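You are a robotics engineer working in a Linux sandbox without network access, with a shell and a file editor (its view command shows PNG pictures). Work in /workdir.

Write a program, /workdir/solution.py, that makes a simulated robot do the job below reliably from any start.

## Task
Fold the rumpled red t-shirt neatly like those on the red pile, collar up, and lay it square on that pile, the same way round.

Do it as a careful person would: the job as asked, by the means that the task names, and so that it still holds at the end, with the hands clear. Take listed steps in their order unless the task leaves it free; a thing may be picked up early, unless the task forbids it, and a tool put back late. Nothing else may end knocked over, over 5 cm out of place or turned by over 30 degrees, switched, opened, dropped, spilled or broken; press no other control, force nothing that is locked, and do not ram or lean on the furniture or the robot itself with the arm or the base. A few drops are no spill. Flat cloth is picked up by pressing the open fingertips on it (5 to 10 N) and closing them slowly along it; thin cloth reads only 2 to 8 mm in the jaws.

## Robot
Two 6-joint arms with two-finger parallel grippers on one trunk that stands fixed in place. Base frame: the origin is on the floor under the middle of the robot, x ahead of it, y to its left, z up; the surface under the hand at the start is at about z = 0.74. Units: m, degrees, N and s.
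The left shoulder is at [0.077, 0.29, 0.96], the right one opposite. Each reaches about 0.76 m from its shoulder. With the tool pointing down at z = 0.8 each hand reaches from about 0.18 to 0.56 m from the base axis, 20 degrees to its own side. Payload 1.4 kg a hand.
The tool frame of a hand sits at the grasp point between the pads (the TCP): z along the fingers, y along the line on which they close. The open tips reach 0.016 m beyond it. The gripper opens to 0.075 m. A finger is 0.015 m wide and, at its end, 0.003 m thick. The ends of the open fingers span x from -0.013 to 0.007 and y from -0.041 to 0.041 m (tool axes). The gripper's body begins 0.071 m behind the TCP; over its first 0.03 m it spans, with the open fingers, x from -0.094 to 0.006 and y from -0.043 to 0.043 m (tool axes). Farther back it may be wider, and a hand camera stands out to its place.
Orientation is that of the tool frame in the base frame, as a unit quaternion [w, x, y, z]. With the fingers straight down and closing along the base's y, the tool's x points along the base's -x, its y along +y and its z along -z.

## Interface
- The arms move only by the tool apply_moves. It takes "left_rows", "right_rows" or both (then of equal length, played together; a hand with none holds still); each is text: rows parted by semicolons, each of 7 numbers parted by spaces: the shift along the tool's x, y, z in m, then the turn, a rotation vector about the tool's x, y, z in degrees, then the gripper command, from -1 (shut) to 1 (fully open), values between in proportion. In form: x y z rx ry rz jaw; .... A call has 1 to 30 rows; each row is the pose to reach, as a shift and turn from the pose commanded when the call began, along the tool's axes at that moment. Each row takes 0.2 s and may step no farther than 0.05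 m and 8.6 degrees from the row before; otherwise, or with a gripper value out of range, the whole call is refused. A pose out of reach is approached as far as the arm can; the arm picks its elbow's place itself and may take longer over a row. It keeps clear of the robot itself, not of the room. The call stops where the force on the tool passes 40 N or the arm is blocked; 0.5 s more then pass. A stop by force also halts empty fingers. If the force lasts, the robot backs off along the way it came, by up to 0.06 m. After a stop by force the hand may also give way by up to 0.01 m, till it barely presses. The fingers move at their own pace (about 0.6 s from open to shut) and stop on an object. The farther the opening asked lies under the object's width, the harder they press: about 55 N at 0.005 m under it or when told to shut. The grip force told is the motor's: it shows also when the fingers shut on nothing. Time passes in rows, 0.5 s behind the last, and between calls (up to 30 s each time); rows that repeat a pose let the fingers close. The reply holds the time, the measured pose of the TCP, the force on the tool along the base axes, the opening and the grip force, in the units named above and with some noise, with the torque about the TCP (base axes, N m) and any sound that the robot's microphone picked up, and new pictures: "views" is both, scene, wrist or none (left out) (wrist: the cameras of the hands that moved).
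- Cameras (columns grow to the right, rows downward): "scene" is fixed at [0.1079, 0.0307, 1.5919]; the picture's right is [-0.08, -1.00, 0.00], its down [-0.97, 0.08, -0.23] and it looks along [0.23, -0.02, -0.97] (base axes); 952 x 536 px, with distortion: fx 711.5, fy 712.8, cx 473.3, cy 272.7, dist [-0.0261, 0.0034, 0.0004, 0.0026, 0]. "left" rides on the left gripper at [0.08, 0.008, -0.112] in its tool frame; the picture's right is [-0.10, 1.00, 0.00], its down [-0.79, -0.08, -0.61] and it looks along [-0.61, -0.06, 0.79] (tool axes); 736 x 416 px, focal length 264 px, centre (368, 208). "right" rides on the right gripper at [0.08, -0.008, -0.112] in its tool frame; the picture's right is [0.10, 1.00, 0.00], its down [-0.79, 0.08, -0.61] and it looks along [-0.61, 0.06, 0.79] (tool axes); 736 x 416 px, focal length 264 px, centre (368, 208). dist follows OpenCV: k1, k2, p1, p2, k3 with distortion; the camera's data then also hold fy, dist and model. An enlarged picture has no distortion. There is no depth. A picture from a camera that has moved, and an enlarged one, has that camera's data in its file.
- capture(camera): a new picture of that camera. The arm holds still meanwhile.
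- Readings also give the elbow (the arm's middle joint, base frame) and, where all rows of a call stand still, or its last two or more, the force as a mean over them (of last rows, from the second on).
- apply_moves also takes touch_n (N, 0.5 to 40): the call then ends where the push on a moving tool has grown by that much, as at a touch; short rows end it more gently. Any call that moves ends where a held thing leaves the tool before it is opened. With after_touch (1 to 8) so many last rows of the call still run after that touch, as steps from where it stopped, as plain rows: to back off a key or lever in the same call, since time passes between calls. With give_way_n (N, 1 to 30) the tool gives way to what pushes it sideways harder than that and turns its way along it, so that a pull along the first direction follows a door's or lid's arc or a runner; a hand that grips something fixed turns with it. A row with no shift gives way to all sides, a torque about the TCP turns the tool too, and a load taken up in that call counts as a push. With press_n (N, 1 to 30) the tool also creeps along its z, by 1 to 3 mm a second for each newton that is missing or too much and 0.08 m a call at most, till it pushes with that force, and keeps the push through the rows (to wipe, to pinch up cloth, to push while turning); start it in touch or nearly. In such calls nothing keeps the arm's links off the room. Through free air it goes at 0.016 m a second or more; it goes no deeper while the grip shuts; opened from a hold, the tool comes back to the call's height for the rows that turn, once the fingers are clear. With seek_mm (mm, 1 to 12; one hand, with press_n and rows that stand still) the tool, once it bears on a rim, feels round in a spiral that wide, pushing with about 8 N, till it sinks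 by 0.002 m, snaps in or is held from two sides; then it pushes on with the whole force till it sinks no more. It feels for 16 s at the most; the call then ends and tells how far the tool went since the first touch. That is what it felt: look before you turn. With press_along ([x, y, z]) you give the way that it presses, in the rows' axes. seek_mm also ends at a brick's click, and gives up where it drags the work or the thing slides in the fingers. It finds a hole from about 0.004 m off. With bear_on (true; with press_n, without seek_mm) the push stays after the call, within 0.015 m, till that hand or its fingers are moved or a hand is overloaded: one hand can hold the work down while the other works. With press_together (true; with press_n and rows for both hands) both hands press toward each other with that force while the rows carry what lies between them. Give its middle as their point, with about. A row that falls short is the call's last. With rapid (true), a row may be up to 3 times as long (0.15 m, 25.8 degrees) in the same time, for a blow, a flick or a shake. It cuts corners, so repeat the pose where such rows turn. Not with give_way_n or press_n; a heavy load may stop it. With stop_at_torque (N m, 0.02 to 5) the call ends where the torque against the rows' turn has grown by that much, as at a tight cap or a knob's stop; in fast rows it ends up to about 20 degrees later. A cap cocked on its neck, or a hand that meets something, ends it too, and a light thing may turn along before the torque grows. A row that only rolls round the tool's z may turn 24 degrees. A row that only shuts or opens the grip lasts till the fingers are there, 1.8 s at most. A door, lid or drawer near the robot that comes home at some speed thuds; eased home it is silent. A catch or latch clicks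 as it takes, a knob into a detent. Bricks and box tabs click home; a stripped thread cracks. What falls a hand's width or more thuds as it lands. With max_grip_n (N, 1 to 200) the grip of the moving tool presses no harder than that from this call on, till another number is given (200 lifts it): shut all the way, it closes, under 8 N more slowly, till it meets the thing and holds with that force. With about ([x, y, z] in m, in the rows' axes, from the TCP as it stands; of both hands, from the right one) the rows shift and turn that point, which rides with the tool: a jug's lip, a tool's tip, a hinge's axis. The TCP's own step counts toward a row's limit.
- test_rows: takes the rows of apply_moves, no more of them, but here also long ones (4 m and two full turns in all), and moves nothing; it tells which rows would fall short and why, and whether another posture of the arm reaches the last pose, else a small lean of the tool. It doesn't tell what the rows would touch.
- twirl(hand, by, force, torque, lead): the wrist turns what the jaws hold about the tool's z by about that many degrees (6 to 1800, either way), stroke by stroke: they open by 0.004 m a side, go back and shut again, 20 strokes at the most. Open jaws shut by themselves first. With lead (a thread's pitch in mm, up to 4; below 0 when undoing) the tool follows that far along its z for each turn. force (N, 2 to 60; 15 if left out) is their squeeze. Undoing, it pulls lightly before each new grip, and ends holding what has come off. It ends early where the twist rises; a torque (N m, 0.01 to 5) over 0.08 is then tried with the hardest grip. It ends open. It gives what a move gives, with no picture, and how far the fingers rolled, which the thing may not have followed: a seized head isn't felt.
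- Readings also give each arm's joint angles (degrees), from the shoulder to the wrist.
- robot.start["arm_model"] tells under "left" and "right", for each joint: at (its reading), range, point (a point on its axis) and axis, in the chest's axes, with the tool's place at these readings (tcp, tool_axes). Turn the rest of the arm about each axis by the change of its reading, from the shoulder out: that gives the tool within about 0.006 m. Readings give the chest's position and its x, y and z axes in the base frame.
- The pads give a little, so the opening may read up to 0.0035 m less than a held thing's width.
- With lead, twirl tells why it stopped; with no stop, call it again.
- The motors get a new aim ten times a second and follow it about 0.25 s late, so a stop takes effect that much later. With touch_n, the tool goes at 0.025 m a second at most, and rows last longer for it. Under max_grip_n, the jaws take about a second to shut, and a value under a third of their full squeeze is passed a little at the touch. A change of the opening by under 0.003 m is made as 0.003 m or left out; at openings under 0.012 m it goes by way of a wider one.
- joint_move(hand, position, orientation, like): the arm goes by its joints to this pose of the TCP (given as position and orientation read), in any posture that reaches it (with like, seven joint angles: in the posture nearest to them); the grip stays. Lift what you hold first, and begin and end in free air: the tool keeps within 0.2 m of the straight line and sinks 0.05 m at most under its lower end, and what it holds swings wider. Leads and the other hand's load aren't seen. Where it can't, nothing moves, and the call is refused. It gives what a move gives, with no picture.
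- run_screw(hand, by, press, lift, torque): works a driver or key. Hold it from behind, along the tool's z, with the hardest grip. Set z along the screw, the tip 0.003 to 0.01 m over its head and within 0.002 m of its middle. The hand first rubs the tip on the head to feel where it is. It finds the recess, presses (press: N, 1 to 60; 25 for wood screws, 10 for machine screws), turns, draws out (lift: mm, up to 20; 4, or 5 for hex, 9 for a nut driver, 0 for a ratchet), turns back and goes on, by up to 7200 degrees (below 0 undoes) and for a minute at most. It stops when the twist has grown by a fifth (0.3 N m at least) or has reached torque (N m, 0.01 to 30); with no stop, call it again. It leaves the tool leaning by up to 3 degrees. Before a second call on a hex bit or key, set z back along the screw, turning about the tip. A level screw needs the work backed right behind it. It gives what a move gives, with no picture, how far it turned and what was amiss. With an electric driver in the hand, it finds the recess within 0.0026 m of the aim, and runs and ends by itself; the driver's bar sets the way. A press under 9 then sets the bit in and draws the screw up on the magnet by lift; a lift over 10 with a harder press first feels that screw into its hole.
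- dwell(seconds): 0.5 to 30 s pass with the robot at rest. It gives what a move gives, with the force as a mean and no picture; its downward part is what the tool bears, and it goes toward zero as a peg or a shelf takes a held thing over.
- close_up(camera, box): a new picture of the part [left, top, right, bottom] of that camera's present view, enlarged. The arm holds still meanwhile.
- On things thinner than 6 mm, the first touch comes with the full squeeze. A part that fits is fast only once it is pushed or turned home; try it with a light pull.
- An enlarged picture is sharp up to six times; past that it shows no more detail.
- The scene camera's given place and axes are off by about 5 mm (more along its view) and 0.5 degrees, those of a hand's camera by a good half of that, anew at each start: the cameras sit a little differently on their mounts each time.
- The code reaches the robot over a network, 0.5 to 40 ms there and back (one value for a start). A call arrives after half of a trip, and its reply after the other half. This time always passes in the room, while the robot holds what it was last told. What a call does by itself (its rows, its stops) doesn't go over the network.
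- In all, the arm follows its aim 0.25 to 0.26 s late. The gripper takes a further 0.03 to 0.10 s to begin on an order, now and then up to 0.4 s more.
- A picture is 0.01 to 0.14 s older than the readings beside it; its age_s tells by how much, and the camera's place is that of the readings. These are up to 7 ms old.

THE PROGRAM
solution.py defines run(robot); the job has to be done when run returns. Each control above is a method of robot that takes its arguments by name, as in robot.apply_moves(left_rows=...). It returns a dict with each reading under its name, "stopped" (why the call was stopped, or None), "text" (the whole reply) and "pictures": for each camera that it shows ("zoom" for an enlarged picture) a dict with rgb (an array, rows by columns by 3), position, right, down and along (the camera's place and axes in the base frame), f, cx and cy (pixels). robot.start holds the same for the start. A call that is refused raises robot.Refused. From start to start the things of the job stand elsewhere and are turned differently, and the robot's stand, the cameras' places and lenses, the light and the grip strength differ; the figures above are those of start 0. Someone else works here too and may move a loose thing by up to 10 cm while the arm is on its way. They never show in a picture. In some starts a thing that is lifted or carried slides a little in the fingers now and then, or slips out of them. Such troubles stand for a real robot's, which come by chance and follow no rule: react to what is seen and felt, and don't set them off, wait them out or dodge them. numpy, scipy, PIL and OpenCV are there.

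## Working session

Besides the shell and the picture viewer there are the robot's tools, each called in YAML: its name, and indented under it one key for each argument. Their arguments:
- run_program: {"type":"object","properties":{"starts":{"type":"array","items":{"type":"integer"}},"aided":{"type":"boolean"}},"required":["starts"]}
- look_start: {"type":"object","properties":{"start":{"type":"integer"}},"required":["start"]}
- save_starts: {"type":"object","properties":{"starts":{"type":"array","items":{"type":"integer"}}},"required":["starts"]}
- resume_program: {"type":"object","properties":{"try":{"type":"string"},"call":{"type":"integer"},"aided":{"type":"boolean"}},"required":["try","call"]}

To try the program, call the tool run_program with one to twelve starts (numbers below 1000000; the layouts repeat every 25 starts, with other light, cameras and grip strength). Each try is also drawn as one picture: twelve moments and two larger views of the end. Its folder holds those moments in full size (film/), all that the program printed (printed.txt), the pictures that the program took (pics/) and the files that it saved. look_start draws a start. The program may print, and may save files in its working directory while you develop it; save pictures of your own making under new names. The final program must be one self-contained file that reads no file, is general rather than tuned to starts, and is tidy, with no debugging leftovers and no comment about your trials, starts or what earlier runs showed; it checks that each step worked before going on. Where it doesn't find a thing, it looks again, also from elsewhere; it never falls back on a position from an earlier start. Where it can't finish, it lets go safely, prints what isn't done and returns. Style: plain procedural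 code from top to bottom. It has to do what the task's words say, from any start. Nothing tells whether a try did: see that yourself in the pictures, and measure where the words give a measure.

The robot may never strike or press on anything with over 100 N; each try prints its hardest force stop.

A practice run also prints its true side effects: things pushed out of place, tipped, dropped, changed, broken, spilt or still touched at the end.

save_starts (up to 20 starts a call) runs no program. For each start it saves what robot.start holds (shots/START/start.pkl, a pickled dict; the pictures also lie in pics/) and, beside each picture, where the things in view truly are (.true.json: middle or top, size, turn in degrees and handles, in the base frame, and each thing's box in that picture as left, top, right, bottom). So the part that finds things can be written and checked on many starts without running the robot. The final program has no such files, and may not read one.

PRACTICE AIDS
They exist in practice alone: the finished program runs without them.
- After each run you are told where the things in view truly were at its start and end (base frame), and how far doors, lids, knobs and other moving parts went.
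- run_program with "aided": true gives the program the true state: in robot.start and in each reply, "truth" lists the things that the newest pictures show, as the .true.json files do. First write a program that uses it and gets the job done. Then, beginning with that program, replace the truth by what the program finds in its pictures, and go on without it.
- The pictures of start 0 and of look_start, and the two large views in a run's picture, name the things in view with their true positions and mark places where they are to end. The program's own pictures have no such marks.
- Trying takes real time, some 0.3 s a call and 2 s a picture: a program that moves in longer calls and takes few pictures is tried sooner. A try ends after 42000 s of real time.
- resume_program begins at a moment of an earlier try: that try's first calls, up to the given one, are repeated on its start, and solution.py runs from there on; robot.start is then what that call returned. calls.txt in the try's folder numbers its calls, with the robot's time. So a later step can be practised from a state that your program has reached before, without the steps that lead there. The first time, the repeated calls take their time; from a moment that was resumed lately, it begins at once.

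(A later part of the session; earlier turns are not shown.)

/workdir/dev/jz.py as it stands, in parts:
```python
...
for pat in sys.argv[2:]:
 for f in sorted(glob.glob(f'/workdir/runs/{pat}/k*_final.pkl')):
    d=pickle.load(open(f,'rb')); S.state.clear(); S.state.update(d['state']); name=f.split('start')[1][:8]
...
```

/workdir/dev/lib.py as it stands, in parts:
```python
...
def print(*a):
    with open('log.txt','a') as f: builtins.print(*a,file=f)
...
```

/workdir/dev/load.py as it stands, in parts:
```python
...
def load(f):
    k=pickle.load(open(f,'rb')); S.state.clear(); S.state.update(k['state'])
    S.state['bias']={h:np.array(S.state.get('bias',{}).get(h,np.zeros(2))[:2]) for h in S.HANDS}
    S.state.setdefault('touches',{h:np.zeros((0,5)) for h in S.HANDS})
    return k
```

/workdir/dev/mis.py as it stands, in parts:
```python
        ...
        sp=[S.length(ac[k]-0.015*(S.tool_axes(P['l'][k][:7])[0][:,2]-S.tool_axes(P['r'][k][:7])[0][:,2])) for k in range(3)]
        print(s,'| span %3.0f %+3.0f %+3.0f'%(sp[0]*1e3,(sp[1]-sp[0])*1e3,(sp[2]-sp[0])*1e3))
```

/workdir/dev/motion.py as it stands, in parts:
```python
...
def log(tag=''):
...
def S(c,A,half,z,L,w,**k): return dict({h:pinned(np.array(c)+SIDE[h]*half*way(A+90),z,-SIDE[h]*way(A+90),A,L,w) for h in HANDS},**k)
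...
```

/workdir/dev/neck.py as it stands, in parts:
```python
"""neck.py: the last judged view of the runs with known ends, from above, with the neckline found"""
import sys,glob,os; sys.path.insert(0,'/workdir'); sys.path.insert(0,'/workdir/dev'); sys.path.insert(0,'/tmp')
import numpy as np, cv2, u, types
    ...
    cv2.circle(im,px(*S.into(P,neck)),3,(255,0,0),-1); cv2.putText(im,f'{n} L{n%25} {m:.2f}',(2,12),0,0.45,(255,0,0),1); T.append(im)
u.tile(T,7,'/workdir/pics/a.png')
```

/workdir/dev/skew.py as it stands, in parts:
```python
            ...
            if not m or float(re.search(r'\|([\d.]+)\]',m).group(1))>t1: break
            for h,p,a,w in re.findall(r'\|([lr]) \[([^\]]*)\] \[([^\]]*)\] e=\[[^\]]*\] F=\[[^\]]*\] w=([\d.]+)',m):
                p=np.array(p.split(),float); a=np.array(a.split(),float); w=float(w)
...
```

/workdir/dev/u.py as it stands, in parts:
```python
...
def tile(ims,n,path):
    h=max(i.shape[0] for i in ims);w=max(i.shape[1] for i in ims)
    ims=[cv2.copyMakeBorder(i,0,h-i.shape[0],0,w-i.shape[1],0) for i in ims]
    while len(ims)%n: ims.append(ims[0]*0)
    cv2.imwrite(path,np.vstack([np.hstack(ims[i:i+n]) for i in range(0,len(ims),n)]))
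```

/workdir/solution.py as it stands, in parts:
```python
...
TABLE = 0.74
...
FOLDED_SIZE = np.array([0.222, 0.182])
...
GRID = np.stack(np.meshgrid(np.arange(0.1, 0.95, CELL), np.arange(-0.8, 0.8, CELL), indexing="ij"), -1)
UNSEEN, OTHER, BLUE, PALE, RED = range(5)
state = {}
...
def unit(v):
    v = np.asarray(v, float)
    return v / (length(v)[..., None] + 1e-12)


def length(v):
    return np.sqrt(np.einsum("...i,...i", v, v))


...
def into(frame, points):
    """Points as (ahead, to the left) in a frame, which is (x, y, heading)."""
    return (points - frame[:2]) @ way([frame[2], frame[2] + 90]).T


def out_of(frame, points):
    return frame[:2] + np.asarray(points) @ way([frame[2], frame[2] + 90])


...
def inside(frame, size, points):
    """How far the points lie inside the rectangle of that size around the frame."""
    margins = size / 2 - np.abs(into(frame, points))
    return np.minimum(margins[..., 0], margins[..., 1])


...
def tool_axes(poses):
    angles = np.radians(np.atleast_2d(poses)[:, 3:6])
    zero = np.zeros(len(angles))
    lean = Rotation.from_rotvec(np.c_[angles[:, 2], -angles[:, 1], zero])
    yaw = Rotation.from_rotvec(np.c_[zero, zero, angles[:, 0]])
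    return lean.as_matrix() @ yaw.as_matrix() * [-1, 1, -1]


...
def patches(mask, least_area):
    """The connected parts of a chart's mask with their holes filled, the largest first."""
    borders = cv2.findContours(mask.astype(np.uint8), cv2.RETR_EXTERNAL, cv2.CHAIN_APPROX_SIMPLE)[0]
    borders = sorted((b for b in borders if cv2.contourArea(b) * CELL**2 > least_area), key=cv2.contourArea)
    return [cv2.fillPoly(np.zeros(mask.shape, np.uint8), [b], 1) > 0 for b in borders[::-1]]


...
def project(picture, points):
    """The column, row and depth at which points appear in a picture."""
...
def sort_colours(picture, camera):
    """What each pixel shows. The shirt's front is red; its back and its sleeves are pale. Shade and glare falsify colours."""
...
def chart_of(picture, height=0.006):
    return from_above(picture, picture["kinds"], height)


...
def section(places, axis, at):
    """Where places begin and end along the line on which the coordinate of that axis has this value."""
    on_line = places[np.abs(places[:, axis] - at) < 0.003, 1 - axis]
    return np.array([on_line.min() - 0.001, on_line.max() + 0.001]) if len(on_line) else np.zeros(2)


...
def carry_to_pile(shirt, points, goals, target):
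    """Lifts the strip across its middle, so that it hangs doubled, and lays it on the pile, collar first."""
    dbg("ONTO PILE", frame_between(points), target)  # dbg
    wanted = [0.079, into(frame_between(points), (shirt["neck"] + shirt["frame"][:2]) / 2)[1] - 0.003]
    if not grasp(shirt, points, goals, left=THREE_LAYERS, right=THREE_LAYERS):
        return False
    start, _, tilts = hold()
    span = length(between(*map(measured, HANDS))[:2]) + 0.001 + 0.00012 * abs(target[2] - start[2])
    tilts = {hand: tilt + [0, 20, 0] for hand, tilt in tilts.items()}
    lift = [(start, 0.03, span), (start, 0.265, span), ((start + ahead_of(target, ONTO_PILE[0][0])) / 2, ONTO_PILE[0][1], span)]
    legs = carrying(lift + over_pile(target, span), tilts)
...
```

```bash
cd /workdir; cat src/d_see.py src/e_find.py
```

```text
# ---------------------------------------------------------------- pictures

def disc(radius):
    return cv2.getStructuringElement(cv2.MORPH_ELLIPSE, (2 * radius + 1, 2 * radius + 1))


def grown(mask, radius):
    return cv2.dilate(mask.astype(np.uint8), disc(radius)) > 0


def shrunk(mask, radius):
    return cv2.erode(mask.astype(np.uint8), disc(radius), borderValue=0) > 0


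def patches(mask, least_area):
    """The connected parts of a chart's mask with their holes filled, the largest first."""
    borders = cv2.findContours(mask.astype(np.uint8), cv2.RETR_EXTERNAL, cv2.CHAIN_APPROX_SIMPLE)[0]
    borders = sorted((b for b in borders if cv2.contourArea(b) * CELL**2 > least_area), key=cv2.contourArea)
    return [cv2.fillPoly(np.zeros(mask.shape, np.uint8), [b], 1) > 0 for b in borders[::-1]]


def area(mask):
    return np.count_nonzero(mask) * CELL**2


def value_at(chart, points):
    cells = np.clip(np.rint((points - GRID[0, 0]) / CELL).astype(int), 0, np.array(chart.shape) - 1)
    return chart[cells[..., 0], cells[..., 1]]


def camera_axes(picture):
    return np.array([picture["right"], picture["down"], picture["along"]])


def project(picture, points):
    """The column, row and depth at which points appear in a picture."""
    x, y, depth = np.moveaxis(((points - picture["position"]) @ camera_axes(picture).T).astype(np.float32), -1, 0)
    x, y = (np.clip(v / np.maximum(depth, 1e-4), -2, 2) for v in (x, y))
    k1, k2, p1, p2, k3 = picture.get("dist", np.zeros(5))
    r = x * x + y * y
    gain = 1 + r * (k1 + r * (k2 + r * k3))
    x, y = x * gain + 2 * p1 * x * y + p2 * (r + 2 * x * x), y * gain + p1 * (r + 2 * y * y) + 2 * p2 * x * y
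    return picture["f"] * x + picture["cx"], picture.get("fy", picture["f"]) * y + picture["cy"], depth


def from_above(picture, image, height):
    """An image of the picture's size, charted as if all in it lay at that height over the table."""
    columns, rows, _ = project(picture, np.dstack([GRID, np.full(GRID.shape[:2], TABLE + height)]))
    return cv2.remap(image, columns.astype(np.float32), rows.astype(np.float32), cv2.INTER_NEAREST)


def behind_gripper(column, row, opening):
    """By how many pixels a place in a hand's picture lies within the outline of its own gripper."""
    halves = np.array([-150, 14, 52, 90, 160]) + opening * np.array([-900, 950, 1350, 1700, 700])
    return np.minimum(np.interp(row, [0, 160, 225, 285, 310], halves) - np.abs(column - 368), row - 160)


def sort_colours(picture, camera):
    """What each pixel shows. The shirt's front is red; its back and its sleeves are pale. Shade and glare falsify colours."""
    red, green, blue = np.moveaxis(np.log(cv2.GaussianBlur(picture["rgb"].astype(np.float32), (0, 0), 1) + 4), -1, 0)
    redness = red - green - 0.55 * (green - blue)
    kinds = np.full(red.shape, OTHER, np.uint8)
    glare, shade = np.maximum(red - 5.5, 0), np.maximum(3.4 - red, 0)
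    cloth = redness > 0.2 + np.maximum(green - blue - 0.4, 0) + 0.5 * shade - 1.8 * glare
    if camera == "scene":
        cloth &= red > np.percentile(red, 95) - 1.75
    if cloth.any():
        kinds[cloth] = PALE
        level = np.percentile(redness[cloth], 70)
        level = max(level, 0.85 * state["first red"].setdefault(camera, level))
        kinds[cloth & (cv2.blur(redness, (3, 3)) > 0.72 * level)] = RED
    kinds[blue - green > 0.03] = BLUE
    for hand in HANDS:
        if hand == camera:
            kinds[behind_gripper(*np.indices(kinds.shape)[::-1], state["reply"][hand + "_width"]) > 0] = UNSEEN
            continue
        for column, row, depth, radius in zip(*project(picture, arm_shape(hand, measured(hand))[1][0]), RADII):
            if depth > 0.08:
                cv2.circle(kinds, (int(column), int(row)), int(picture["f"] * (radius + 0.012) / depth), UNSEEN, -1)
    return kinds


def take_picture(camera):
    reply = state["robot"].capture(camera=camera)
    picture = dict(reply["pictures"][camera])
    if camera in HANDS:
        picture["position"] = picture["position"] - np.eye(3)[2] * sag(camera, measured(camera))
    state["truth"] = reply.get("truth") or state.get("truth")  # dbg
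    picture["kinds"] = sort_colours(picture, camera)
    if camera == "scene": state["scene"] = {k: v for k, v in picture.items() if k not in ("rgb", "kinds")}  # dbg
    state["last"] = picture  # dbg
    return picture


def chart_of(picture, height=0.006):
    return from_above(picture, picture["kinds"], height)


def overlook(hand, frame, size):
    """A pose from which the hand's camera sees a rectangle on the table, from as nearly above it as it can."""
    place, view, focal = state["mounts"][hand]
    leans = LEANS[length(LEANS) < 65]
    yaws = bearing(hand, frame) + np.arange(-105, 106, 15)
    poses = np.array([(0, 0, 0, yaw, *lean, 0) for yaw in yaws for lean in leans])
    axes = tool_axes(poses)
    marks = out_of(frame, [size * (i, j) for i in np.linspace(-0.5, 0.5, 5) for j in np.linspace(-0.5, 0.5, 5)])
    found = []
    for back, height in ((0, 0.42), (0.07, 0.42), (0.14, 0.4), (0.21, 0.38)):
        eye = np.r_[out_of(frame, [-back, 0]), TABLE + height]
        x, y, depth = np.moveaxis((np.c_[marks, np.full(len(marks), TABLE + 0.04)] - eye) @ axes @ view.T, -1, 0)
        column, row = 368 + focal * x / np.maximum(depth, 0.01), 208 + focal * y / np.maximum(depth, 0.01)
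        free = np.min([-behind_gripper(column, row, 0), row, 416 - row, 350 - np.abs(column - 368)], (0, 2))
        poses[:, :3] = eye - axes @ place
        cost = np.maximum(22 - free, 0) / 5 + np.maximum(0.015 - clearance(hand, poses), 0) * 2000 + back * 15
        cost += length(poses[:, 4:6]) / 60 + np.abs(poses[:, 3] - state[hand][3]) / 200
        found.append((cost.min(), poses[cost.argmin()].copy()))
    return min(found, key=lambda f: f[0])[1]


def edges(mask, seen):
    """The (row, column) places along a mask's edge where both sides are seen, and the way outward at each."""
    soft = cv2.GaussianBlur(mask.astype(np.float32), (0, 0), 1.2)
    at = np.nonzero((soft > 0.5) & ~shrunk(soft > 0.5, 1) & shrunk(seen, 5))
    outward = -unit(np.stack([slope[at] for slope in np.gradient(soft)], -1))
    return np.stack(at, -1) + outward / 2, outward


def corrected(picture, tip, error):
    """A hand's picture with its camera turned about the fingertips and shifted."""
    turn = Rotation.from_rotvec(error[3:]).as_matrix()
    axes = {name: turn @ picture[name] for name in ("right", "down", "along")}
    return dict(picture, position=tip + turn @ (picture["position"] - tip) + error[:3], **axes)


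def landing(picture, pixels):
    """Where the rays through (row, column) places meet cloth that lies on the table."""
    slopes = (pixels[:, ::-1] - [picture["cx"], picture["cy"]]) / picture["f"]
    rays = np.c_[slopes, np.ones(len(slopes))] @ camera_axes(picture)
    return picture["position"][:2] + rays[:, :2] * (picture["position"][2] - TABLE - 0.006) / np.maximum(-rays[:, 2:], 0.01)


def by_pile(picture, points, margin):
    """Whether places on the table lie at the pile, or behind it as the picture sees them."""
    eye = picture["position"]
    on_sight_line = points + (eye[:2] - points) * PILE_HEIGHT / (eye[2] - TABLE)
    return inside(state["pile"], FOLDED_SIZE, np.array([points, on_sight_line])).max(0) > -margin


def register(hand, picture, chart):
    """Fits the cloth's edges in a hand's picture to the chart: the hand's error, and the share of edges that fit."""
    cells, normals = edges(chart >= PALE, chart != UNSEEN)
    marks = GRID[0, 0] + cells * CELL
    cloth, light = picture["kinds"] >= PALE, cv2.blur(picture["rgb"][..., 0], (5, 5))
    dark = shrunk(~cloth & (light < 0.33 * np.percentile(light, 95)), 6)
    pixels, outward = edges(cloth & grown(shrunk(cloth, 6), 12), (picture["kinds"] != UNSEEN) & ~grown(dark, 6))
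    tip, eye = measured(hand)[:3], picture["position"]
    spots = landing(picture, pixels)
    steep = length(spots - eye[:2]) < 2.5 * (eye[2] - TABLE)
    free = ~by_pile(picture, spots - state["offset"], 0.03) & (inside(state["table"], TABLE_SIZE, spots) > 0)
    chosen = np.flatnonzero(steep & free)[::2]
    expected, spread = np.r_[-state["offset"], 0, 0, 0, 0], np.array([state["doubt"]] * 2 + [0.008] + [0.05] * 3)
    if len(chosen) < 30 or len(marks) < 30:
        return expected, 0
    pixels, outward, error = pixels[chosen], outward[chosen], expected
    tree = cKDTree(np.c_[marks, 0.02 * normals])
    for gate in np.geomspace(0.03, 0.004, 14):
        spots = landing(corrected(picture, tip, error), pixels)
        steps = landing(corrected(picture, tip, error), pixels + outward) - spots
        nearest = tree.query(np.c_[spots, 0.02 * unit(steps)])[1]
        normal, miss = normals[nearest], spots - marks[nearest]
        charted = value_at(chart, spots) != UNSEEN
        slant = np.abs((normal * (spots - eye[:2])).sum(1)) / (eye[2] - TABLE)
        weight = charted * np.sqrt(np.minimum(length(steps), 0.002) / 0.01) / (0.0015 + 0.004 * slant + 0.01 * length(spots - tip[:2]))
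        weight /= 1 + (length(miss) / gate) ** 2
        moved = [landing(corrected(picture, tip, error + 1e-4 * e), pixels) - spots for e in np.eye(6)]
        slopes = (np.array(moved) * normal).sum(-1).T / 1e-4
        system = np.vstack([slopes * weight[:, None], np.diag(1 / spread)])
        wanted = np.r_[-(miss * normal).sum(1) * weight, (expected - error) / spread]
        error = error + np.linalg.lstsq(system, wanted, rcond=None)[0]
    return error, np.count_nonzero(charted & (length(miss) < 0.005 + 0.006 * slant)) / max(np.count_nonzero(charted), 30)


# ---------------------------------------------------------------- the pile and the table

def find_print(chart, garment):
    """The frame of the boat on a garment, at its hull and headed for the collar, and how much of it shows."""
    hulls = patches(garment & (chart == BLUE), 0.0003)
    if not hulls:
        return None, 0
    hull = GRID[hulls[0]]
    white = GRID[garment & (chart == OTHER)] - hull.mean(0)
    white = white[length(white) < 0.09]
    if len(white) < 150:
        return None, 0
    up = np.linalg.eigh(np.cov(hull.T))[1][:, 0]
    up *= np.sign(up @ white.mean(0))
    return np.r_[hull.mean(0), heading(up)], (len(hull) + len(white)) * CELL**2 / PRINT_AREA


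def find_pile(picture):
    """The frame of the pile's top shirt as a picture shows it, or None."""
    chart = chart_of(picture, PILE_HEIGHT)
    near = length(GRID - state["pile"][:2]) < 0.22 if "pile" in state else True
    for patch in patches((chart >= PALE) & near, 0.012):
        boat, shown = find_print(chart, patch)
        if shown > 0.75 and area(patch) < 0.055:
            return ahead_of(boat, HULL_TO_MIDDLE)
    return None


def follow_pile(scene):
    """Notes where the pile is now, if the scene picture shows it."""
    pile = find_pile(scene)
    state["pile seen"] = pile is not None and length((pile - state["pile"]) / [1, 1, 200]) < 0.14
    if state["pile seen"]:
        state["pile"] = pile


def feel_for_pile():
    """Looks at the pile's print from just above it, and gives its middle as the hands reckon places."""
    pile = state["pile"]
    middle, back = pile[:2] + state["offset"], 0.045
    for _ in range(4):
        wish = np.r_[middle - back * way(pile[2]), TABLE + PILE_HEIGHT + 0.045, pile[2], 0, 0, 0]
        travel(stance({"right": wish})[0])
        chart = chart_of(take_picture("right"), PILE_HEIGHT)
        hulls = patches((chart == BLUE) & (length(GRID - middle + HULL_TO_MIDDLE * way(pile[2])) < 0.1), 0.0002)
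        if not hulls:
            back += 0.03
            continue
        middle = GRID[hulls[0]].mean(0) + HULL_TO_MIDDLE * way(pile[2])
        dbg("pile felt", middle, area(hulls[0]), (chart[grown(hulls[0], 2)] == UNSEEN).any())  # dbg
        if not (chart[grown(hulls[0], 2)] == UNSEEN).any():
            break
    return middle


def search_pile(scene):
    """Looks with the hands' cameras at places beside the shirt that the scene camera misses."""
    chart = chart_of(scene)
    cloth = patches(chart >= PALE, 0.012)
    centre = GRID[cloth[0] if cloth else chart != UNSEEN].mean(0)
    places = [centre + reach * way(angle) for angle, reach in ((-90, 0.3), (0, 0), (-45, 0.3), (90, 0.3), (45, 0.3))]
    for place in sorted(places, key=lambda p: (chart[length(GRID - p) < 0.16] != UNSEEN).all()):
        hand = "left" if place[1] > 0.1 else "right"
        travel({hand: overlook(hand, np.r_[place, bearing(hand, place)], np.array([0.26, 0.3]))})
        pile = find_pile(take_picture(hand))
        dbg("search", place, pile)  # dbg
        if pile is not None:
            return pile
        park()
    return None


def find_table(scene, guess):
    """Fits the table's outline, which is brighter than what surrounds it, near a guess."""
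    bright = np.log(cv2.GaussianBlur(scene["rgb"].astype(np.float32), (0, 0), 1.5)[..., :2].mean(-1) + 20)
    chart = chart_of(scene, 0)
    usable = shrunk((chart != UNSEEN) & (chart != RED), 6) & ((GRID[..., 0] > 0.235) | (np.abs(GRID[..., 1]) > 0.52))
    slopes = np.stack(np.gradient(from_above(scene, bright, 0)), -1)
    usable &= length(slopes) > 0.008
    places, slopes = GRID[usable], slopes[usable] / np.maximum(length(slopes[usable]), 0.03)[:, None]
    shifts = np.arange(-0.14, 0.14, 0.004)
    found = []
    for angle in guess[2] + np.arange(-9, 9.1, 0.5):
        frame = np.r_[guess[:2], angle]
        at, rise = into(frame, places), slopes @ way([angle, angle + 90]).T
        score, shift = 0, np.zeros(2)
        for axis in (0, 1):
            votes = -60 * np.abs(shifts[1:] - 0.002)
            for side in (1, -1):
                weights = np.maximum(-side * rise[:, axis] - np.abs(rise[:, 1 - axis]), 0)
                weights *= np.abs(at[:, 1 - axis]) < TABLE_SIZE[1 - axis] / 2
                counts = np.histogram(at[:, axis] - side * TABLE_SIZE[axis] / 2, shifts, weights=weights)[0]
                votes = votes + np.convolve(counts, [0.25, 0.5, 0.25], "same")
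            score, shift[axis] = score + votes.max(), shifts[votes.argmax()] + 0.002
        found.append((score, np.r_[out_of(frame, shift), angle]))
    return max(found, key=lambda f: f[0])[1]


def survey():
    """Finds the pile and the table that it lies on."""
    park()
    scene = take_picture("scene")
    pile = seen_from_above = find_pile(scene)
    if pile is None:
        pile = search_pile(scene)
    if pile is None:
        return False
    state["pile"] = pile
    state["table"] = find_table(scene, np.r_[out_of(pile, PILE_TO_TABLE_MIDDLE), pile[2]])
    if seen_from_above is None:
        pile[2] = state["table"][2]
        pile[:2] = feel_for_pile()
        state["table"] = find_table(scene, np.r_[out_of(pile, PILE_TO_TABLE_MIDDLE), pile[2]])
    in_view = from_above(scene, np.ones(scene["kinds"].shape, np.uint8), 0)
    state["in view"] = CELL * (cv2.distanceTransform(in_view, cv2.DIST_L2, 3) - cv2.distanceTransform(1 - in_view, cv2.DIST_L2, 3))
    dbg("pile", pile, "table", state["table"], into(state["table"], pile[:2]))  # dbg
    return True


# ---------------------------------------------------------------- the shirt

def chart_beside_pile(picture):
    """A chart of the table in which the pile, and what it hides, counts as unseen."""
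    return np.where(by_pile(picture, GRID, 0.012), UNSEEN, chart_of(picture))


def look():
    """Charts the shirt with the arms out of the way. A hand's camera adds what the scene camera misses."""
    park()
    scene = take_picture("scene")
    if not state["covered"]:
        follow_pile(scene)
    chart = chart_beside_pile(scene)
    on_table = inside(state["table"], TABLE_SIZE, GRID)
    for looks in range(3):
        found = patches(grown(shrunk((chart >= BLUE) & (on_table > -0.02) & (GRID[..., 0] > TRUNK[0]), 1), 1) & grown(chart >= PALE, 8), 0.012)
        hidden = (chart == UNSEEN) & (on_table > 0.01) & (inside(state["pile"], FOLDED_SIZE, GRID) < -0.05)
        missing = GRID[hidden & grown(found[0], 2)] if found else GRID[shrunk(hidden, 25) & (GRID[..., 0] > 0.2)]
        if len(missing) < 50 or looks == 2:
            break
        place = missing[length(missing - missing[0]) < 0.35].mean(0)
        hand = "left" if place[1] > 0 else "right"
        travel({hand: overlook(hand, np.r_[place, bearing(hand, place)], np.array([0.22, 0.22]))})
        picture = take_picture(hand)
        error = register(hand, picture, chart)[0]
        dbg("filled in", hand, place, error[:3], np.degrees(error[3:]).round(1))  # dbg
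        chart = np.where(chart == UNSEEN, chart_beside_pile(corrected(picture, measured(hand)[:3], error)), chart)
    keep("look", chart=chart, mask=found[0] if found else None)  # dbg
    return describe(chart, found[0]) if found else None


def section(places, axis, at):
    """Where places begin and end along the line on which the coordinate of that axis has this value."""
    on_line = places[np.abs(places[:, axis] - at) < 0.003, 1 - axis]
    return np.array([on_line.min() - 0.001, on_line.max() + 0.001]) if len(on_line) else np.zeros(2)


def describe(chart, mask):
    """The shirt's outline and pale parts. Where its front shows, also its frame: the hull, the way to the neck."""
    pale = [GRID[patch] for patch in patches(grown(shrunk(mask & (chart == PALE), 2), 2), 0.0002)]
    shirt = {"chart": chart, "mask": mask, "points": GRID[mask], "pale": pale, "frame": None, "neck": None}
    boat, shown = find_print(chart, mask)
    if shown < 0.45:
        boat, shown = find_print(chart, patches(shrunk(grown(mask, 16), 16) | mask, 0)[0])
    if shown < 0.45:
        return shirt
    necks = [part for part in pale if length(into(boat, part.mean(0)) - [0.16, 0]) < 0.05 and len(part) < 1000]
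    if necks:
        shirt["neck"] = necks[0].mean(0)
        shirt["pale"] = [part for part in pale if part is not necks[0]]
    return dict(shirt, frame=boat)


def sections_in_view(shirt, frame, stations):
    """Those of the distances ahead at which both rims of the shirt are seen, and where the rims lie there."""
    places = into(frame, shirt["points"])
    rims = np.array([section(places, 0, at) for at in stations])
    outside = out_of(frame, np.dstack([np.c_[stations, stations], rims + [-0.005, 0.005]]))
    seen = (value_at(shirt["chart"], outside) != UNSEEN).all(1)
    return (stations[seen], rims[seen]) if seen.sum() > 2 else (stations, rims)


def straightened(shirt, stations):
    """A frame along the middle of the shirt's outline at these distances ahead of the hull, and the shirt in it."""
    frame = shirt["frame"]
    for _ in range(2):
        seen, rims = sections_in_view(shirt, frame, stations)
        slope, aside = np.polyfit(seen, rims.mean(1), 1)
        frame = np.r_[out_of(frame, [0, aside]), frame[2] + np.degrees(np.arctan(slope))]
    return frame, into(frame, shirt["points"])
```

```bash
cd /workdir; for d in runs/07[01]*; do n=${d##*start}; echo "$d L$((n%25)) $(grep -c 'off by' $d/printed.txt) lays: $(grep -o 'off by [0-9a-z]*%' $d/printed.txt | sed 's/off by //' | tr '\n' ' ') $(tail -1 $d/calls.txt | cut -c1-30)"; done
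```

```text
runs/070_start137637 L12 3 lays: 78% 103% 67%  575 880.0 s apply_moves
runs/070_start145867 L17 1 lays: 55%  100 161.9 s capture
runs/070_start214149 L24 2 lays: 81% 56%  227 357.1 s capture
runs/070_start235228 L3 2 lays: 79% 66%  240 374.1 s capture
runs/070_start246084 L9 1 lays: 53%  103 165.1 s apply_moves
runs/070_start254461 L11 1 lays: 61%  101 155.3 s apply_moves
runs/070_start465293 L18 1 lays: 61%  109 161.2 s capture
runs/070_start616357 L7 1 lays: 34%  104 159.8 s capture
runs/070_start82095 L20 1 lays: 71%  85 133.1 s capture
runs/070_start868021 L21 1 lays: 60%  100 148.1 s apply_moves
runs/070_start928194 L19 5 lays: 107% 130% 101% 106% 74%  866 1375.7 s apply_moves
runs/070_start973323 L23 1 lays: 69%  104 165.9 s capture
runs/071_start160380 L5 6 lays: 132% 101% 87% 115% 95% 65%  663 1007.2 s capture
runs/071_start329075 L0 1 lays: 60%  96 147.7 s apply_moves
runs/071_start428113 L13 3 lays: 145% 172% 74%  450 660.6 s apply_moves
runs/071_start462958 L8 1 lays: 71%  112 179.2 s capture
runs/071_start653153 L3 1 lays: 64%  111 185.3 s capture
runs/071_start658904 L4 1 lays: 53%  87 139.3 s capture
runs/071_start829615 L15 2 lays: 92% 52%  222 348.4 s apply_moves
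runs/071_start856406 L6 1 lays: 66%  102 156.3 s apply_moves
runs/071_start878577 L2 1 lays: 55%  100 152.3 s apply_moves
runs/071_start912776 L1 1 lays: 56%  92 140.9 s apply_moves
runs/071_start955789 L14 0 lays:  1165 1859.4 s apply_moves
runs/071_start978572 L22 1 lays: 62%  106 161.1 s apply_moves
```

```bash
cd /workdir; python3 - <<'E'
import glob,re,os,numpy as np
rows=[]
for d in sorted(glob.glob('runs/0[5-7]*')):
    if int(d[5:8])<58 or not os.path.exists(d+'/log.txt'): continue
    n=int(d.split('start')[1]); last=None
    for l in open(d+'/log.txt'):
        if 'strip?' in l:
            m=re.search(r'widths \[([^\]]*)\].*neck \[([^\]]*)\] \[([^\]]*)\]',l)
            if m: last=(np.array(m.group(1).split(),float),np.array(m.group(2).split(),float),m.group(3))
        if 'JUDGE' in l and last:
            try:
                c=int(re.search(r'crease (\d+)',l).group(1)); o=int(re.search(r'out (-?\d+)',l).group(1)); ms=int(re.search(r'miss (\d+)',l).group(1))
            except Exception: continue
            rows.append((last[0].max(),last[0].min(),last[1][1],max(c/60,o/15,ms/25),d[5:],n%25,c,o,ms,last[2])); last=None
for r in sorted(rows): print('max %.0f min %.0f neck %3.0f  miss %.2f'%(r[0]*1000,r[1]*1000,r[2]*1000,r[3]),*r[4:])
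E
```

```text
max 157 min 135 neck  14  miss 0.40 058_start5201 1 22 2 10 
max 160 min 157 neck   6  miss 0.63 063_start6012 12 38 6 11 
max 161 min 144 neck  -2  miss 0.88 069_start8111 11 26 7 22 
max 161 min 151 neck   6  miss 0.93 063_start6013 13 36 14 20 
max 162 min 156 neck  -6  miss 0.44 062_start5019 19 20 2 11 
max 162 min 156 neck   5  miss 0.52 063_start6003 3 31 6 11 
max 164 min 151 neck   4  miss 1.20 064_start7113 13 26 18 16 
max 165 min 159 neck   9  miss 0.72 064_start7108 8 34 5 18 
max 166 min 155 neck  -4  miss 1.12 064_start7114 14 12 4 28 
max 167 min 144 neck -10  miss 0.87 063_start6119 19 17 13 20 
max 167 min 156 neck  -2  miss 1.13 069_start8114 14 15 17 18 
max 168 min 152 neck  -4  miss 0.76 063_start6013 13 37 11 19 
max 168 min 157 neck   6  miss 1.58 072_start30709 9 95 5 35 
max 169 min 148 neck   9  miss 0.68 069_start8122 22 23 7 17 203
max 169 min 155 neck  -4  miss 0.53 063_start6016 16 23 8 11 
max 169 min 157 neck  -4  miss 1.33 063_start6114 14 12 20 21 
max 169 min 161 neck  -3  miss 1.04 064_start7115 15 31 3 26 
max 170 min 148 neck  -9  miss 0.96 064_start7144 19 16 11 24 
max 170 min 156 neck  -8  miss 0.68 064_start7102 2 26 4 17 
max 171 min 153 neck   7  miss 1.20 063_start6122 22 15 8 30 
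max 172 min 158 neck   2  miss 1.04 064_start7139 14 20 4 26 299
max 174 min 151 neck  14  miss 0.92 064_start7147 22 16 4 23 191
max 175 min 156 neck   0  miss 0.96 064_start7109 9 15 3 24 189
max 176 min 156 neck  10  miss 0.52 058_start5209 9 16 7 13 
max 176 min 160 neck   6  miss 1.08 069_start8109 9 16 11 27 
max 177 min 163 neck -12  miss 1.16 072_start30714 14 13 17 29 
max 178 min 154 neck  17  miss 0.32 063_start6209 9 13 3 8 
max 179 min 156 neck  -5  miss 0.84 064_start7119 19 13 8 21 
max 179 min 163 neck   1  miss 0.84 063_start6023 23 21 0 21 
max 180 min 154 neck  -4  miss 0.43 069_start8113 13 26 4 8 
max 180 min 155 neck   7  miss 1.04 063_start6214 14 18 11 26 
max 180 min 156 neck  -7  miss 1.84 058_start5014 14 18 14 46 
max 180 min 160 neck  -9  miss 0.60 058_start5019 19 18 8 15 
max 184 min 146 neck  16  miss 0.76 064_start7134 9 16 1 19 
max 184 min 163 neck -11  miss 1.04 069_start8102 2 20 10 26 
max 184 min 168 neck  16  miss 1.64 063_start6222 22 28 5 41 
max 188 min 157 neck  -7  miss 0.96 058_start5019 19 17 9 24 
max 190 min 154 neck   4  miss 0.64 058_start5047 22 20 1 16 
max 191 min 162 neck  -9  miss 1.20 058_start5019 19 15 3 30 
max 197 min 157 neck  -9  miss 0.96 058_start5014 14 14 8 24 
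max 198 min 163 neck  -7  miss 1.24 072_start30719 19 30 10 31 
max 199 min 166 neck   5  miss 1.64 058_start5022 22 56 7 41 117
```

```bash
cd /workdir; for d in runs/06[2-9]* runs/072*; do n=${d##*start}; L=$((n%25)); case $L in 9|14|19|22) grep -E 'JUDGE|marks' $d/log.txt | sed -E 's/^\[[^]]*\]//; s/np.float64\(([-0-9.]{6})[0-9e-]*\)/\1/g; s/\[ +/[/g; s/ +/ /g' | awk -v d="${d#runs/} L$L" '/marks/{m=m $0; next}{gsub(/\.[0-9]*/,""); gsub(/wanted \[0.079,/,"w",m); gsub(/marks/,"",m); print d, $0, "|", m; m=""}' | cut -c1-260;; esac; done
```

```text
062_start5019 L19  JUDGE crease 20 size [214 183] low [-115 -83] high [99 99 ] out 2 neck [72 4] hull [-78 10] miss 11 [97 97] |   [0.089 -0.005] wanted [0.071, -0.008]  [0.071 -0.025] wanted [0.071, -0.008]  [0.077 0.002] wanted [0.071, -0.008]
063_start6114 L14  JUDGE crease 12 size [222 202] low [-116 -110] high [106 92] out 20 neck [77 -0] hull [-58 5] miss 21 [90 95] |   None wanted [0.071, -0.006]
063_start6119 L19  JUDGE crease 17 size [225 195] low [-115 -110] high [109 85] out 13 neck [82 -16] hull [-62 5] miss 20 [93 93] |   [0.076 -0.016] wanted [0.071, -0.015]
063_start6122 L22  JUDGE crease 15 size [222 211] low [-115 -117] high [106 93] out 8 neck [75 6] hull [-64 -7] miss 30 [108 106] |   [0.074 0.017] wanted [0.071, -0.000]  [0.076 0.001] wanted [0.071, -0.000]
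063_start6209 L9  JUDGE crease 13 size [225 188] low [-119 -96] high [106 91 ] out 3 neck [65 3] hull [-67 6] miss 8 [102 101] |   [0.067 -0.007] wanted [0.071, 0.0043]
063_start6214 L14  JUDGE crease 18 size [221 200 ] low [-124 -116] high [97 84] out 11 neck [68 10] hull [-70 -14] miss 26 [90 94] |   [0.09 0.035] wanted [0.071, -0.000]  [0.075 -0.014] wanted [0.071, -0.000]  [0.072 -0.004] wanted [0.071, -0.000]
063_start6222 L22  JUDGE crease 28 size [189 206] low [-119 -105] high [69 100 ] out 5 neck [56 -0] hull [-85 6] miss 41 [91 107] |   None wanted [0.071, 0.0070]
064_start7109 L9  JUDGE crease 15 size [205 185] low [-118 -94] high [87 90] out 3 neck [67 10] hull [-74 2] miss 24 [103 102] |   [0.065 0.004] wanted [0.071, -0.003]
064_start7114 L14  JUDGE crease 12 size [214 210] low [-115 -110] high [98 99] out 4 neck [69 -12] hull [-67 2] miss 28 [94 100] |   [0.073 -0.006] wanted [0.071, -0.008]
064_start7119 L19  JUDGE crease 13 size [217 182] low [-116 -95] high [101 87] out 8 neck [86 -5] hull [-68 5] miss 21 [99 100] |   [0.08 -0. ] wanted [0.071, -0.008]
064_start7134 L9  JUDGE crease 16 size [228 201 ] low [-122 -97] high [106 103] out 1 neck [61 15] hull [-73 -11] miss 19 [101 100] |   [0.07 0.008] wanted [0.071, -0.003]
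064_start7139 L14  JUDGE crease 20 size [209 208] low [-115 -108] high [94 99] out 4 neck [75 4] hull [-71 2 ] miss 26 [93 99] |   [0.079 0.006] wanted [0.071, -0.003]
064_start7144 L19  JUDGE crease 16 size [217 206] low [-116 -96] high [101 109] out 11 neck [79 -7] hull [-62 20] miss 24 [101 102] |   [0.068 -0.043] wanted [0.071, -0.014]  [0.077 -0.01 ] wanted [0.071, -0.014]
064_start7147 L22  JUDGE crease 16 size [209 204] low [-116 -93] high [93 111] out 4 neck [70 21] hull [-73 20] miss 23 [104 106 ] |   [0.075 -0.012] wanted [0.071, 0.0048]  [0.067 0.011] wanted [0.071, 0.0048]
069_start8109 L9  JUDGE crease 16 size [212 214] low [-121 -107] high [94 107] out 11 neck [70 6] hull [-61 14] miss 27 [101 100] |   [0.062 -0.015] w -2.126]  [0.071 0.001] w -2.126]
069_start8114 L14  JUDGE crease 15 size [213 206] low [-116 -104] high [101 101] out 17 neck [80 9] hull [-55 16] miss 18 [94 98] |   [0.067 -0.02 ] w -0.003]  [0.082 -0.005] w -0.003]
069_start8122 L22  JUDGE crease 23 size [228 202] low [-117 -110] high [111 92] out 7 neck [75 0 ] hull [-64 -10] miss 17 [106 105] |   [0.083 0.024] w 0.0014]  [0.078 0.011] w 0.0014]
072_start30709 L9  JUDGE crease 95 size [197 204] low [-116 -88] high [106 116] out 5 neck [93 10] hull [-37 39] miss 35 [102 101] |   [0.053 -0.035] w -0.000]  [0.059 -0.006] w -0.000]  [0.081 -0.001] w -0.000]
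072_start30714 L14  JUDGE crease 13 size [215 216] low [-124 -119] high [98 97] out 17 neck [68 -11] hull [-63 -7] miss 29 [94 98 ] |   [0.076 -0.009] w -0.012]
072_start30719 L19  JUDGE crease 30 size [216 219] low [-115 -107] high [108 111 ] out 10 neck [68 -27 ] hull [-54 21] miss 31 [99 100] |   [0.07 -0.043] w -0.013]  [0.075 -0.018] w -0.013]
```

```bash
cd /workdir; cat > /tmp/v45.py <<'E'
import os,sys,pickle,glob,re,numpy as np,cv2; sys.path.insert(0,'/workdir'); sys.path.insert(0,'/workdir/dev'); import solution as S, u
from solution import *
S.dbg=lambda *a:0
T=[];N=280;r=0.32/N
for d in sorted(glob.glob('/workdir/runs/0[67]*')):
    n=int(d.split('start')[1])
    if int(d[14:17])<62 or n%25 not in (9,14,19,22): continue
    for f in sorted(glob.glob(d+'/k*_final.pkl')):
        k=pickle.load(open(f,'rb')); P=k['state']['pile']; z=k.get('zoom')
        if z is None: continue
        g=np.stack(np.meshgrid((N/2-np.arange(N))*r,(N/2-np.arange(N))*r,indexing='ij'),-1)
        c,w,_=project(z,np.dstack([out_of(P,g),np.full((N,N),TABLE+.05)]))
        im=cv2.remap(z['rgb'][...,::-1].copy(),c.astype(np.float32),w.astype(np.float32),cv2.INTER_AREA)
        px=lambda a,b:(int(N/2-b/r),int(N/2-a/r))
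        cv2.rectangle(im,px(.1145,.0945),px(-.1145,-.0945),(0,255,0),1); cv2.putText(im,f"{n} L{n%25} {k['state']['miss']:.2f}",(2,14),0,0.5,(255,0,0),1); T.append(im)
print(len(T)); u.tile(T,5,'/workdir/pics/a.png')
E
python3 /tmp/v45.py
```

```text
19
```

View /workdir/pics/a.png

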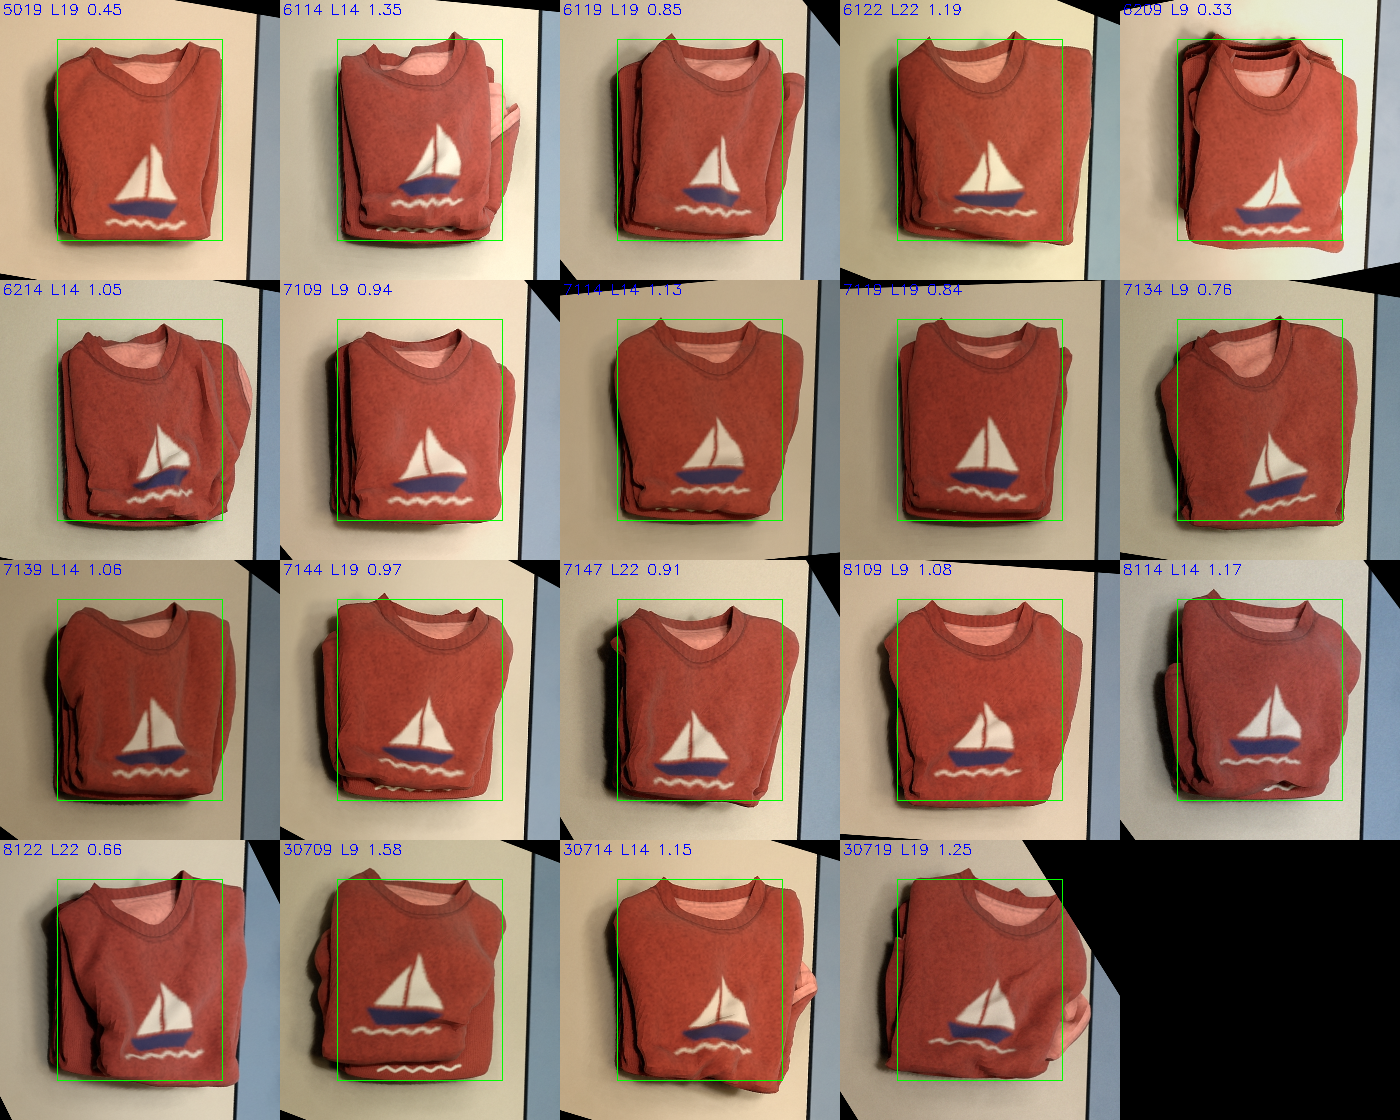

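```bash
cd /workdir; cat > /tmp/ridge.py <<'E'
import os,sys,pickle,glob,re,numpy as np,cv2; sys.path.insert(0,'/workdir'); import solution as S
from solution import *
S.dbg=lambda *a:0
for d in sorted(glob.glob('/workdir/runs/0[5-7]*'),key=lambda s:(int(s.split('start')[1])%25 in (9,14,19,22),s)):
    n=int(d.split('start')[1])
    if int(d[14:17])<58 or not os.path.exists(d+'/log.txt'): continue
    parts=open(d+'/log.txt').read().split('ONTO PILE')[1:]
    parts=[p.split('JUDGE')[0]+'JUDGE'+p.split('JUDGE')[1].split('\n')[0] for p in parts if 'JUDGE' in p]
    for p,f in zip(parts,sorted(glob.glob(d+'/k*_final.pkl'))):
        rows=[]
        for m in p.split('\n'):
            q=re.findall(r'\|([lr]) \[([^\]]*)\] \[([^\]]*)\] e=\[[^\]]*\] F=\[[^\]]*\] w=([\d.]+)',m)
            if len(q)==2: rows.append([np.r_[np.array(a.split(),float),np.array(b.split(),float),float(w)] for h,a,b,w in q])
        held=[r for r in rows if r[0][6]<0.012 and r[1][6]<0.012]
        tops=[r for r in held if r[0][2]>0.95]
        if not tops: continue
        pin,top,end=held[0],tops[-1],held[-1]
        out=''
        for i in (0,1):
            line=unit((pin[0]-pin[1])[:3]*[1,1,0])*(1-2*i); t=tool_axes(pin[i])[0].T@line
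            for st in (top,end):
                v=tool_axes(st[i])[0]@t; l=unit((st[0]-st[1])[:3]*[1,1,0]); ah=np.array([l[1],-l[0],0])
                out+=' up %3.0f fw %3.0f'%(np.degrees(np.arcsin(v[2])),np.degrees(np.arcsin(v@ah)))
            out+=' |'
        j=re.sub(r'\.\d*','',p.split('JUDGE')[1]); j=re.sub(r' +',' ',j)
        k=pickle.load(open(f,'rb')); P=k['state']['pile']; z=k.get('zoom'); fl=''
        if z is not None:
            state.clear(); state.update(k['state']); z['kinds']=sort_colours(z,'scene'); ch=chart_of(z,0.05); ms=patches((ch>=PALE)&(inside(P,FOLDED_SIZE,GRID)>-0.06),0.01)
            if ms:
                pl=into(P,GRID[ms[0]]); hull=into(P,GRID[ms[0]&(ch==BLUE)]); nk=into(P,GRID[ms[0]&(ch==PALE)]); nk=nk[(abs(nk[:,1])<.06)&(nk[:,0]>.04)]
                R=np.array([section(pl,0,a) for a in np.arange(0,0.085,0.01)]); c=np.median(nk[:,1]) if len(nk) else 0
                fl='L %3.0f R %3.0f W %3.0f'%((R[:,1].max()-c)*1000,(c-R[:,0].min())*1000,np.ptp(R,axis=1).max()*1000)
        print('%-16s L%-2d'%(d[14:],n%25),'span %3.0f'%(length((pin[0]-pin[1])[:2])*1000),out,fl,re.search(r'size \[[^\]]*\]',j).group(0),re.search(r'out -?\d+',j).group(0))
E
python3 /tmp/ridge.py
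```

```text
058_start5201    L1  span  50  up  -3 fw   8 up   3 fw  -1 | up  -2 fw  -7 up  -3 fw  -2 | L  97 R  84 W 180 size [219 171] out 2
063_start6003    L3  span  59  up   3 fw   9 up   2 fw  -3 | up   9 fw  -6 up   1 fw   1 |  size [224 173] out 6
063_start6012    L12 span  57  up  -7 fw   2 up   1 fw  -4 | up   4 fw  -1 up   4 fw   2 |  size [215 193] out 6
063_start6013    L13 span  98  up   1 fw  -3 up   1 fw  -4 | up  -2 fw   3 up  -2 fw   4 | L 113 R  39 W 152 size [222 188] out 14
063_start6013    L13 span  98  up   3 fw  -3 up   1 fw  -3 | up  -3 fw   2 up  -4 fw   2 | L 108 R  55 W 160 size [232 200] out 11
063_start6016    L16 span 100  up  -4 fw   5 up  -8 fw   0 | up  -3 fw  -2 up  16 fw  -3 | L  90 R   0 W  38 size [210 180] out 8
063_start6023    L23 span  60  up  -6 fw  18 up   1 fw  -8 | up  -1 fw   1 up  -1 fw   7 | L 104 R  85 W 184 size [221 180] out 0
064_start7102    L2  span  52  up  -5 fw   5 up   1 fw  -0 | up   3 fw  -4 up   3 fw  -4 | L 120 R  76 W 194 size [213 187] out 4
064_start7108    L8  span  62  up  -4 fw  19 up   3 fw  -6 | up   1 fw   1 up   2 fw   3 | L  98 R  57 W 148 size [213 200] out 5
064_start7113    L13 span  96  up   3 fw  -0 up   1 fw  -1 | up  -3 fw   0 up  -3 fw   2 | L 108 R  95 W 200 size [228 197] out 18
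064_start7115    L15 span  77  up -14 fw  18 up   1 fw  -2 | up   3 fw  -1 up   3 fw  -0 | L  91 R 100 W 190 size [224 175] out 3
069_start8102    L2  span  61  up -16 fw   5 up   1 fw  -4 | up   4 fw   2 up   4 fw   2 | L 131 R  86 W 214 size [227 202] out 10
069_start8111    L11 span  54  up   3 fw  22 up  -3 fw   1 | up  -1 fw  -2 up   1 fw   1 | L  72 R  17 W  88 size [214 177] out 7
069_start8113    L13 span  60  up   2 fw  -2 up   1 fw   1 | up   2 fw  -2 up   1 fw  -2 | L  96 R  23 W 118 size [221 192] out 4
058_start5014    L14 span  63  up -22 fw  -2 up -15 fw  -7 | up  20 fw -40 up  23 fw  -6 | L 111 R 102 W 212 size [212 199] out 8
058_start5014    L14 span  55  up -28 fw  -5 up  -8 fw -18 | up  17 fw -65 up  22 fw   0 | L 120 R 110 W 224 size [219 228] out 14
058_start5019    L19 span  63  up -21 fw  13 up  -8 fw   9 | up  13 fw -47 up  13 fw -16 | L 112 R 106 W 217 size [222 193] out 3
058_start5019    L19 span  70  up -26 fw   9 up -12 fw  10 | up  16 fw -46 up  16 fw -15 | L 107 R 116 W 222 size [225 200] out 9
058_start5019    L19 span  62  up -21 fw  11 up  -9 fw   8 | up  13 fw -47 up  13 fw -15 | L 129 R  82 W 211 size [212 191] out 8
058_start5022    L22 span  97  up   1 fw  -1 up  -0 fw   1 | up  12 fw -15 up   9 fw  -4 | L 113 R 122 W 224 size [185 221 ] out 7
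058_start5047    L22 span  96  up   0 fw  -4 up   0 fw  -2 | up  11 fw  -9 up  14 fw  -2 | L  99 R 109 W 209 size [214 195] out 1
058_start5209    L9  span  79  up -14 fw   3 up -15 fw  -4 | up   6 fw -40 up  28 fw -16 | L 102 R 105 W 203 size [214 186] out 7
062_start5019    L19 span  61  up -22 fw   9 up  -9 fw   7 | up  15 fw -46 up  15 fw -15 | L 108 R  86 W 193 size [214 183] out 2
063_start6114    L14 span  62  up -22 fw   4 up  -9 fw   1 | up  20 fw -43 up  17 fw  -9 | L  98 R 109 W 204 size [222 202] out 20
063_start6119    L19 span  59  up -22 fw   9 up  -8 fw   2 | up  15 fw -45 up  15 fw  -9 | L 118 R  97 W 215 size [225 195] out 13
063_start6122    L22 span  93  up   0 fw  -6 up   0 fw -11 | up  18 fw -16 up  24 fw   1 | L  95 R 128 W 223 size [222 211] out 8
063_start6209    L9  span  88  up -23 fw   9 up -18 fw   2 | up   3 fw -54 up  22 fw -27 | L  95 R 108 W 200 size [225 188] out 3
063_start6214    L14 span  67  up -29 fw   1 up -15 fw  12 | up  14 fw -50 up  19 fw -17 | L  88 R 132 W 217 size [221 200 ] out 11
063_start6222    L22 span  94  up  -7 fw   0 up   1 fw  -1 | up  10 fw -15 up   8 fw  -3 |  size [189 206] out 5
064_start7109    L9  span  79  up -19 fw   5 up -14 fw  -2 | up  12 fw -39 up  18 fw -12 | L 105 R  88 W 193 size [205 185] out 3
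064_start7114    L14 span  66  up -21 fw   1 up  -0 fw  -4 | up   5 fw -61 up  15 fw -13 | L 113 R 105 W 216 size [214 210] out 4
064_start7119    L19 span  65  up -13 fw  13 up  -8 fw   5 | up  11 fw -47 up  18 fw -18 | L 105 R  94 W 199 size [217 182] out 8
064_start7134    L9  span  93  up -17 fw   8 up -11 fw   6 | up   8 fw -47 up  19 fw -14 | L 103 R 124 W 227 size [228 201 ] out 1
064_start7139    L14 span  74  up -14 fw   6 up  -9 fw  -1 | up  15 fw -42 up  20 fw -12 | L 106 R  99 W 204 size [209 208] out 4
064_start7144    L19 span  62  up -26 fw   8 up   1 fw   3 | up  -0 fw -64 up  17 fw -21 | L 133 R  87 W 220 size [217 206] out 11
064_start7147    L22 span  80  up  -6 fw  -4 up  -1 fw  -4 | up  15 fw -12 up  13 fw  -2 | L 103 R 114 W 216 size [209 204] out 4
069_start8109    L9  span  76  up -21 fw   4 up -14 fw   5 | up   4 fw -53 up  19 fw -24 | L 114 R 114 W 227 size [212 214] out 11
069_start8114    L14 span  50  up -23 fw  -4 up  -4 fw   3 | up   6 fw -66 up  14 fw -20 | L 125 R 102 W 224 size [213 206] out 17
069_start8122    L22 span  72  up -12 fw   3 up -13 fw   4 | up   9 fw -19 up  12 fw  -8 | L 108 R 112 W 217 size [228 202] out 7
072_start30709   L9  span  76  up -15 fw   4 up -15 fw   5 | up   6 fw -44 up  22 fw -21 | L 143 R  76 W 209 size [197 204] out 5
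072_start30714   L14 span  73  up -15 fw   6 up  -9 fw  -1 | up  13 fw -46 up  19 fw -13 | L 116 R 117 W 224 size [215 216] out 17
072_start30719   L19 span  56  up -21 fw   5 up  -8 fw   6 | up   4 fw -60 up  15 fw -21 | L 136 R  96 W 231 size [216 219] out 10
```

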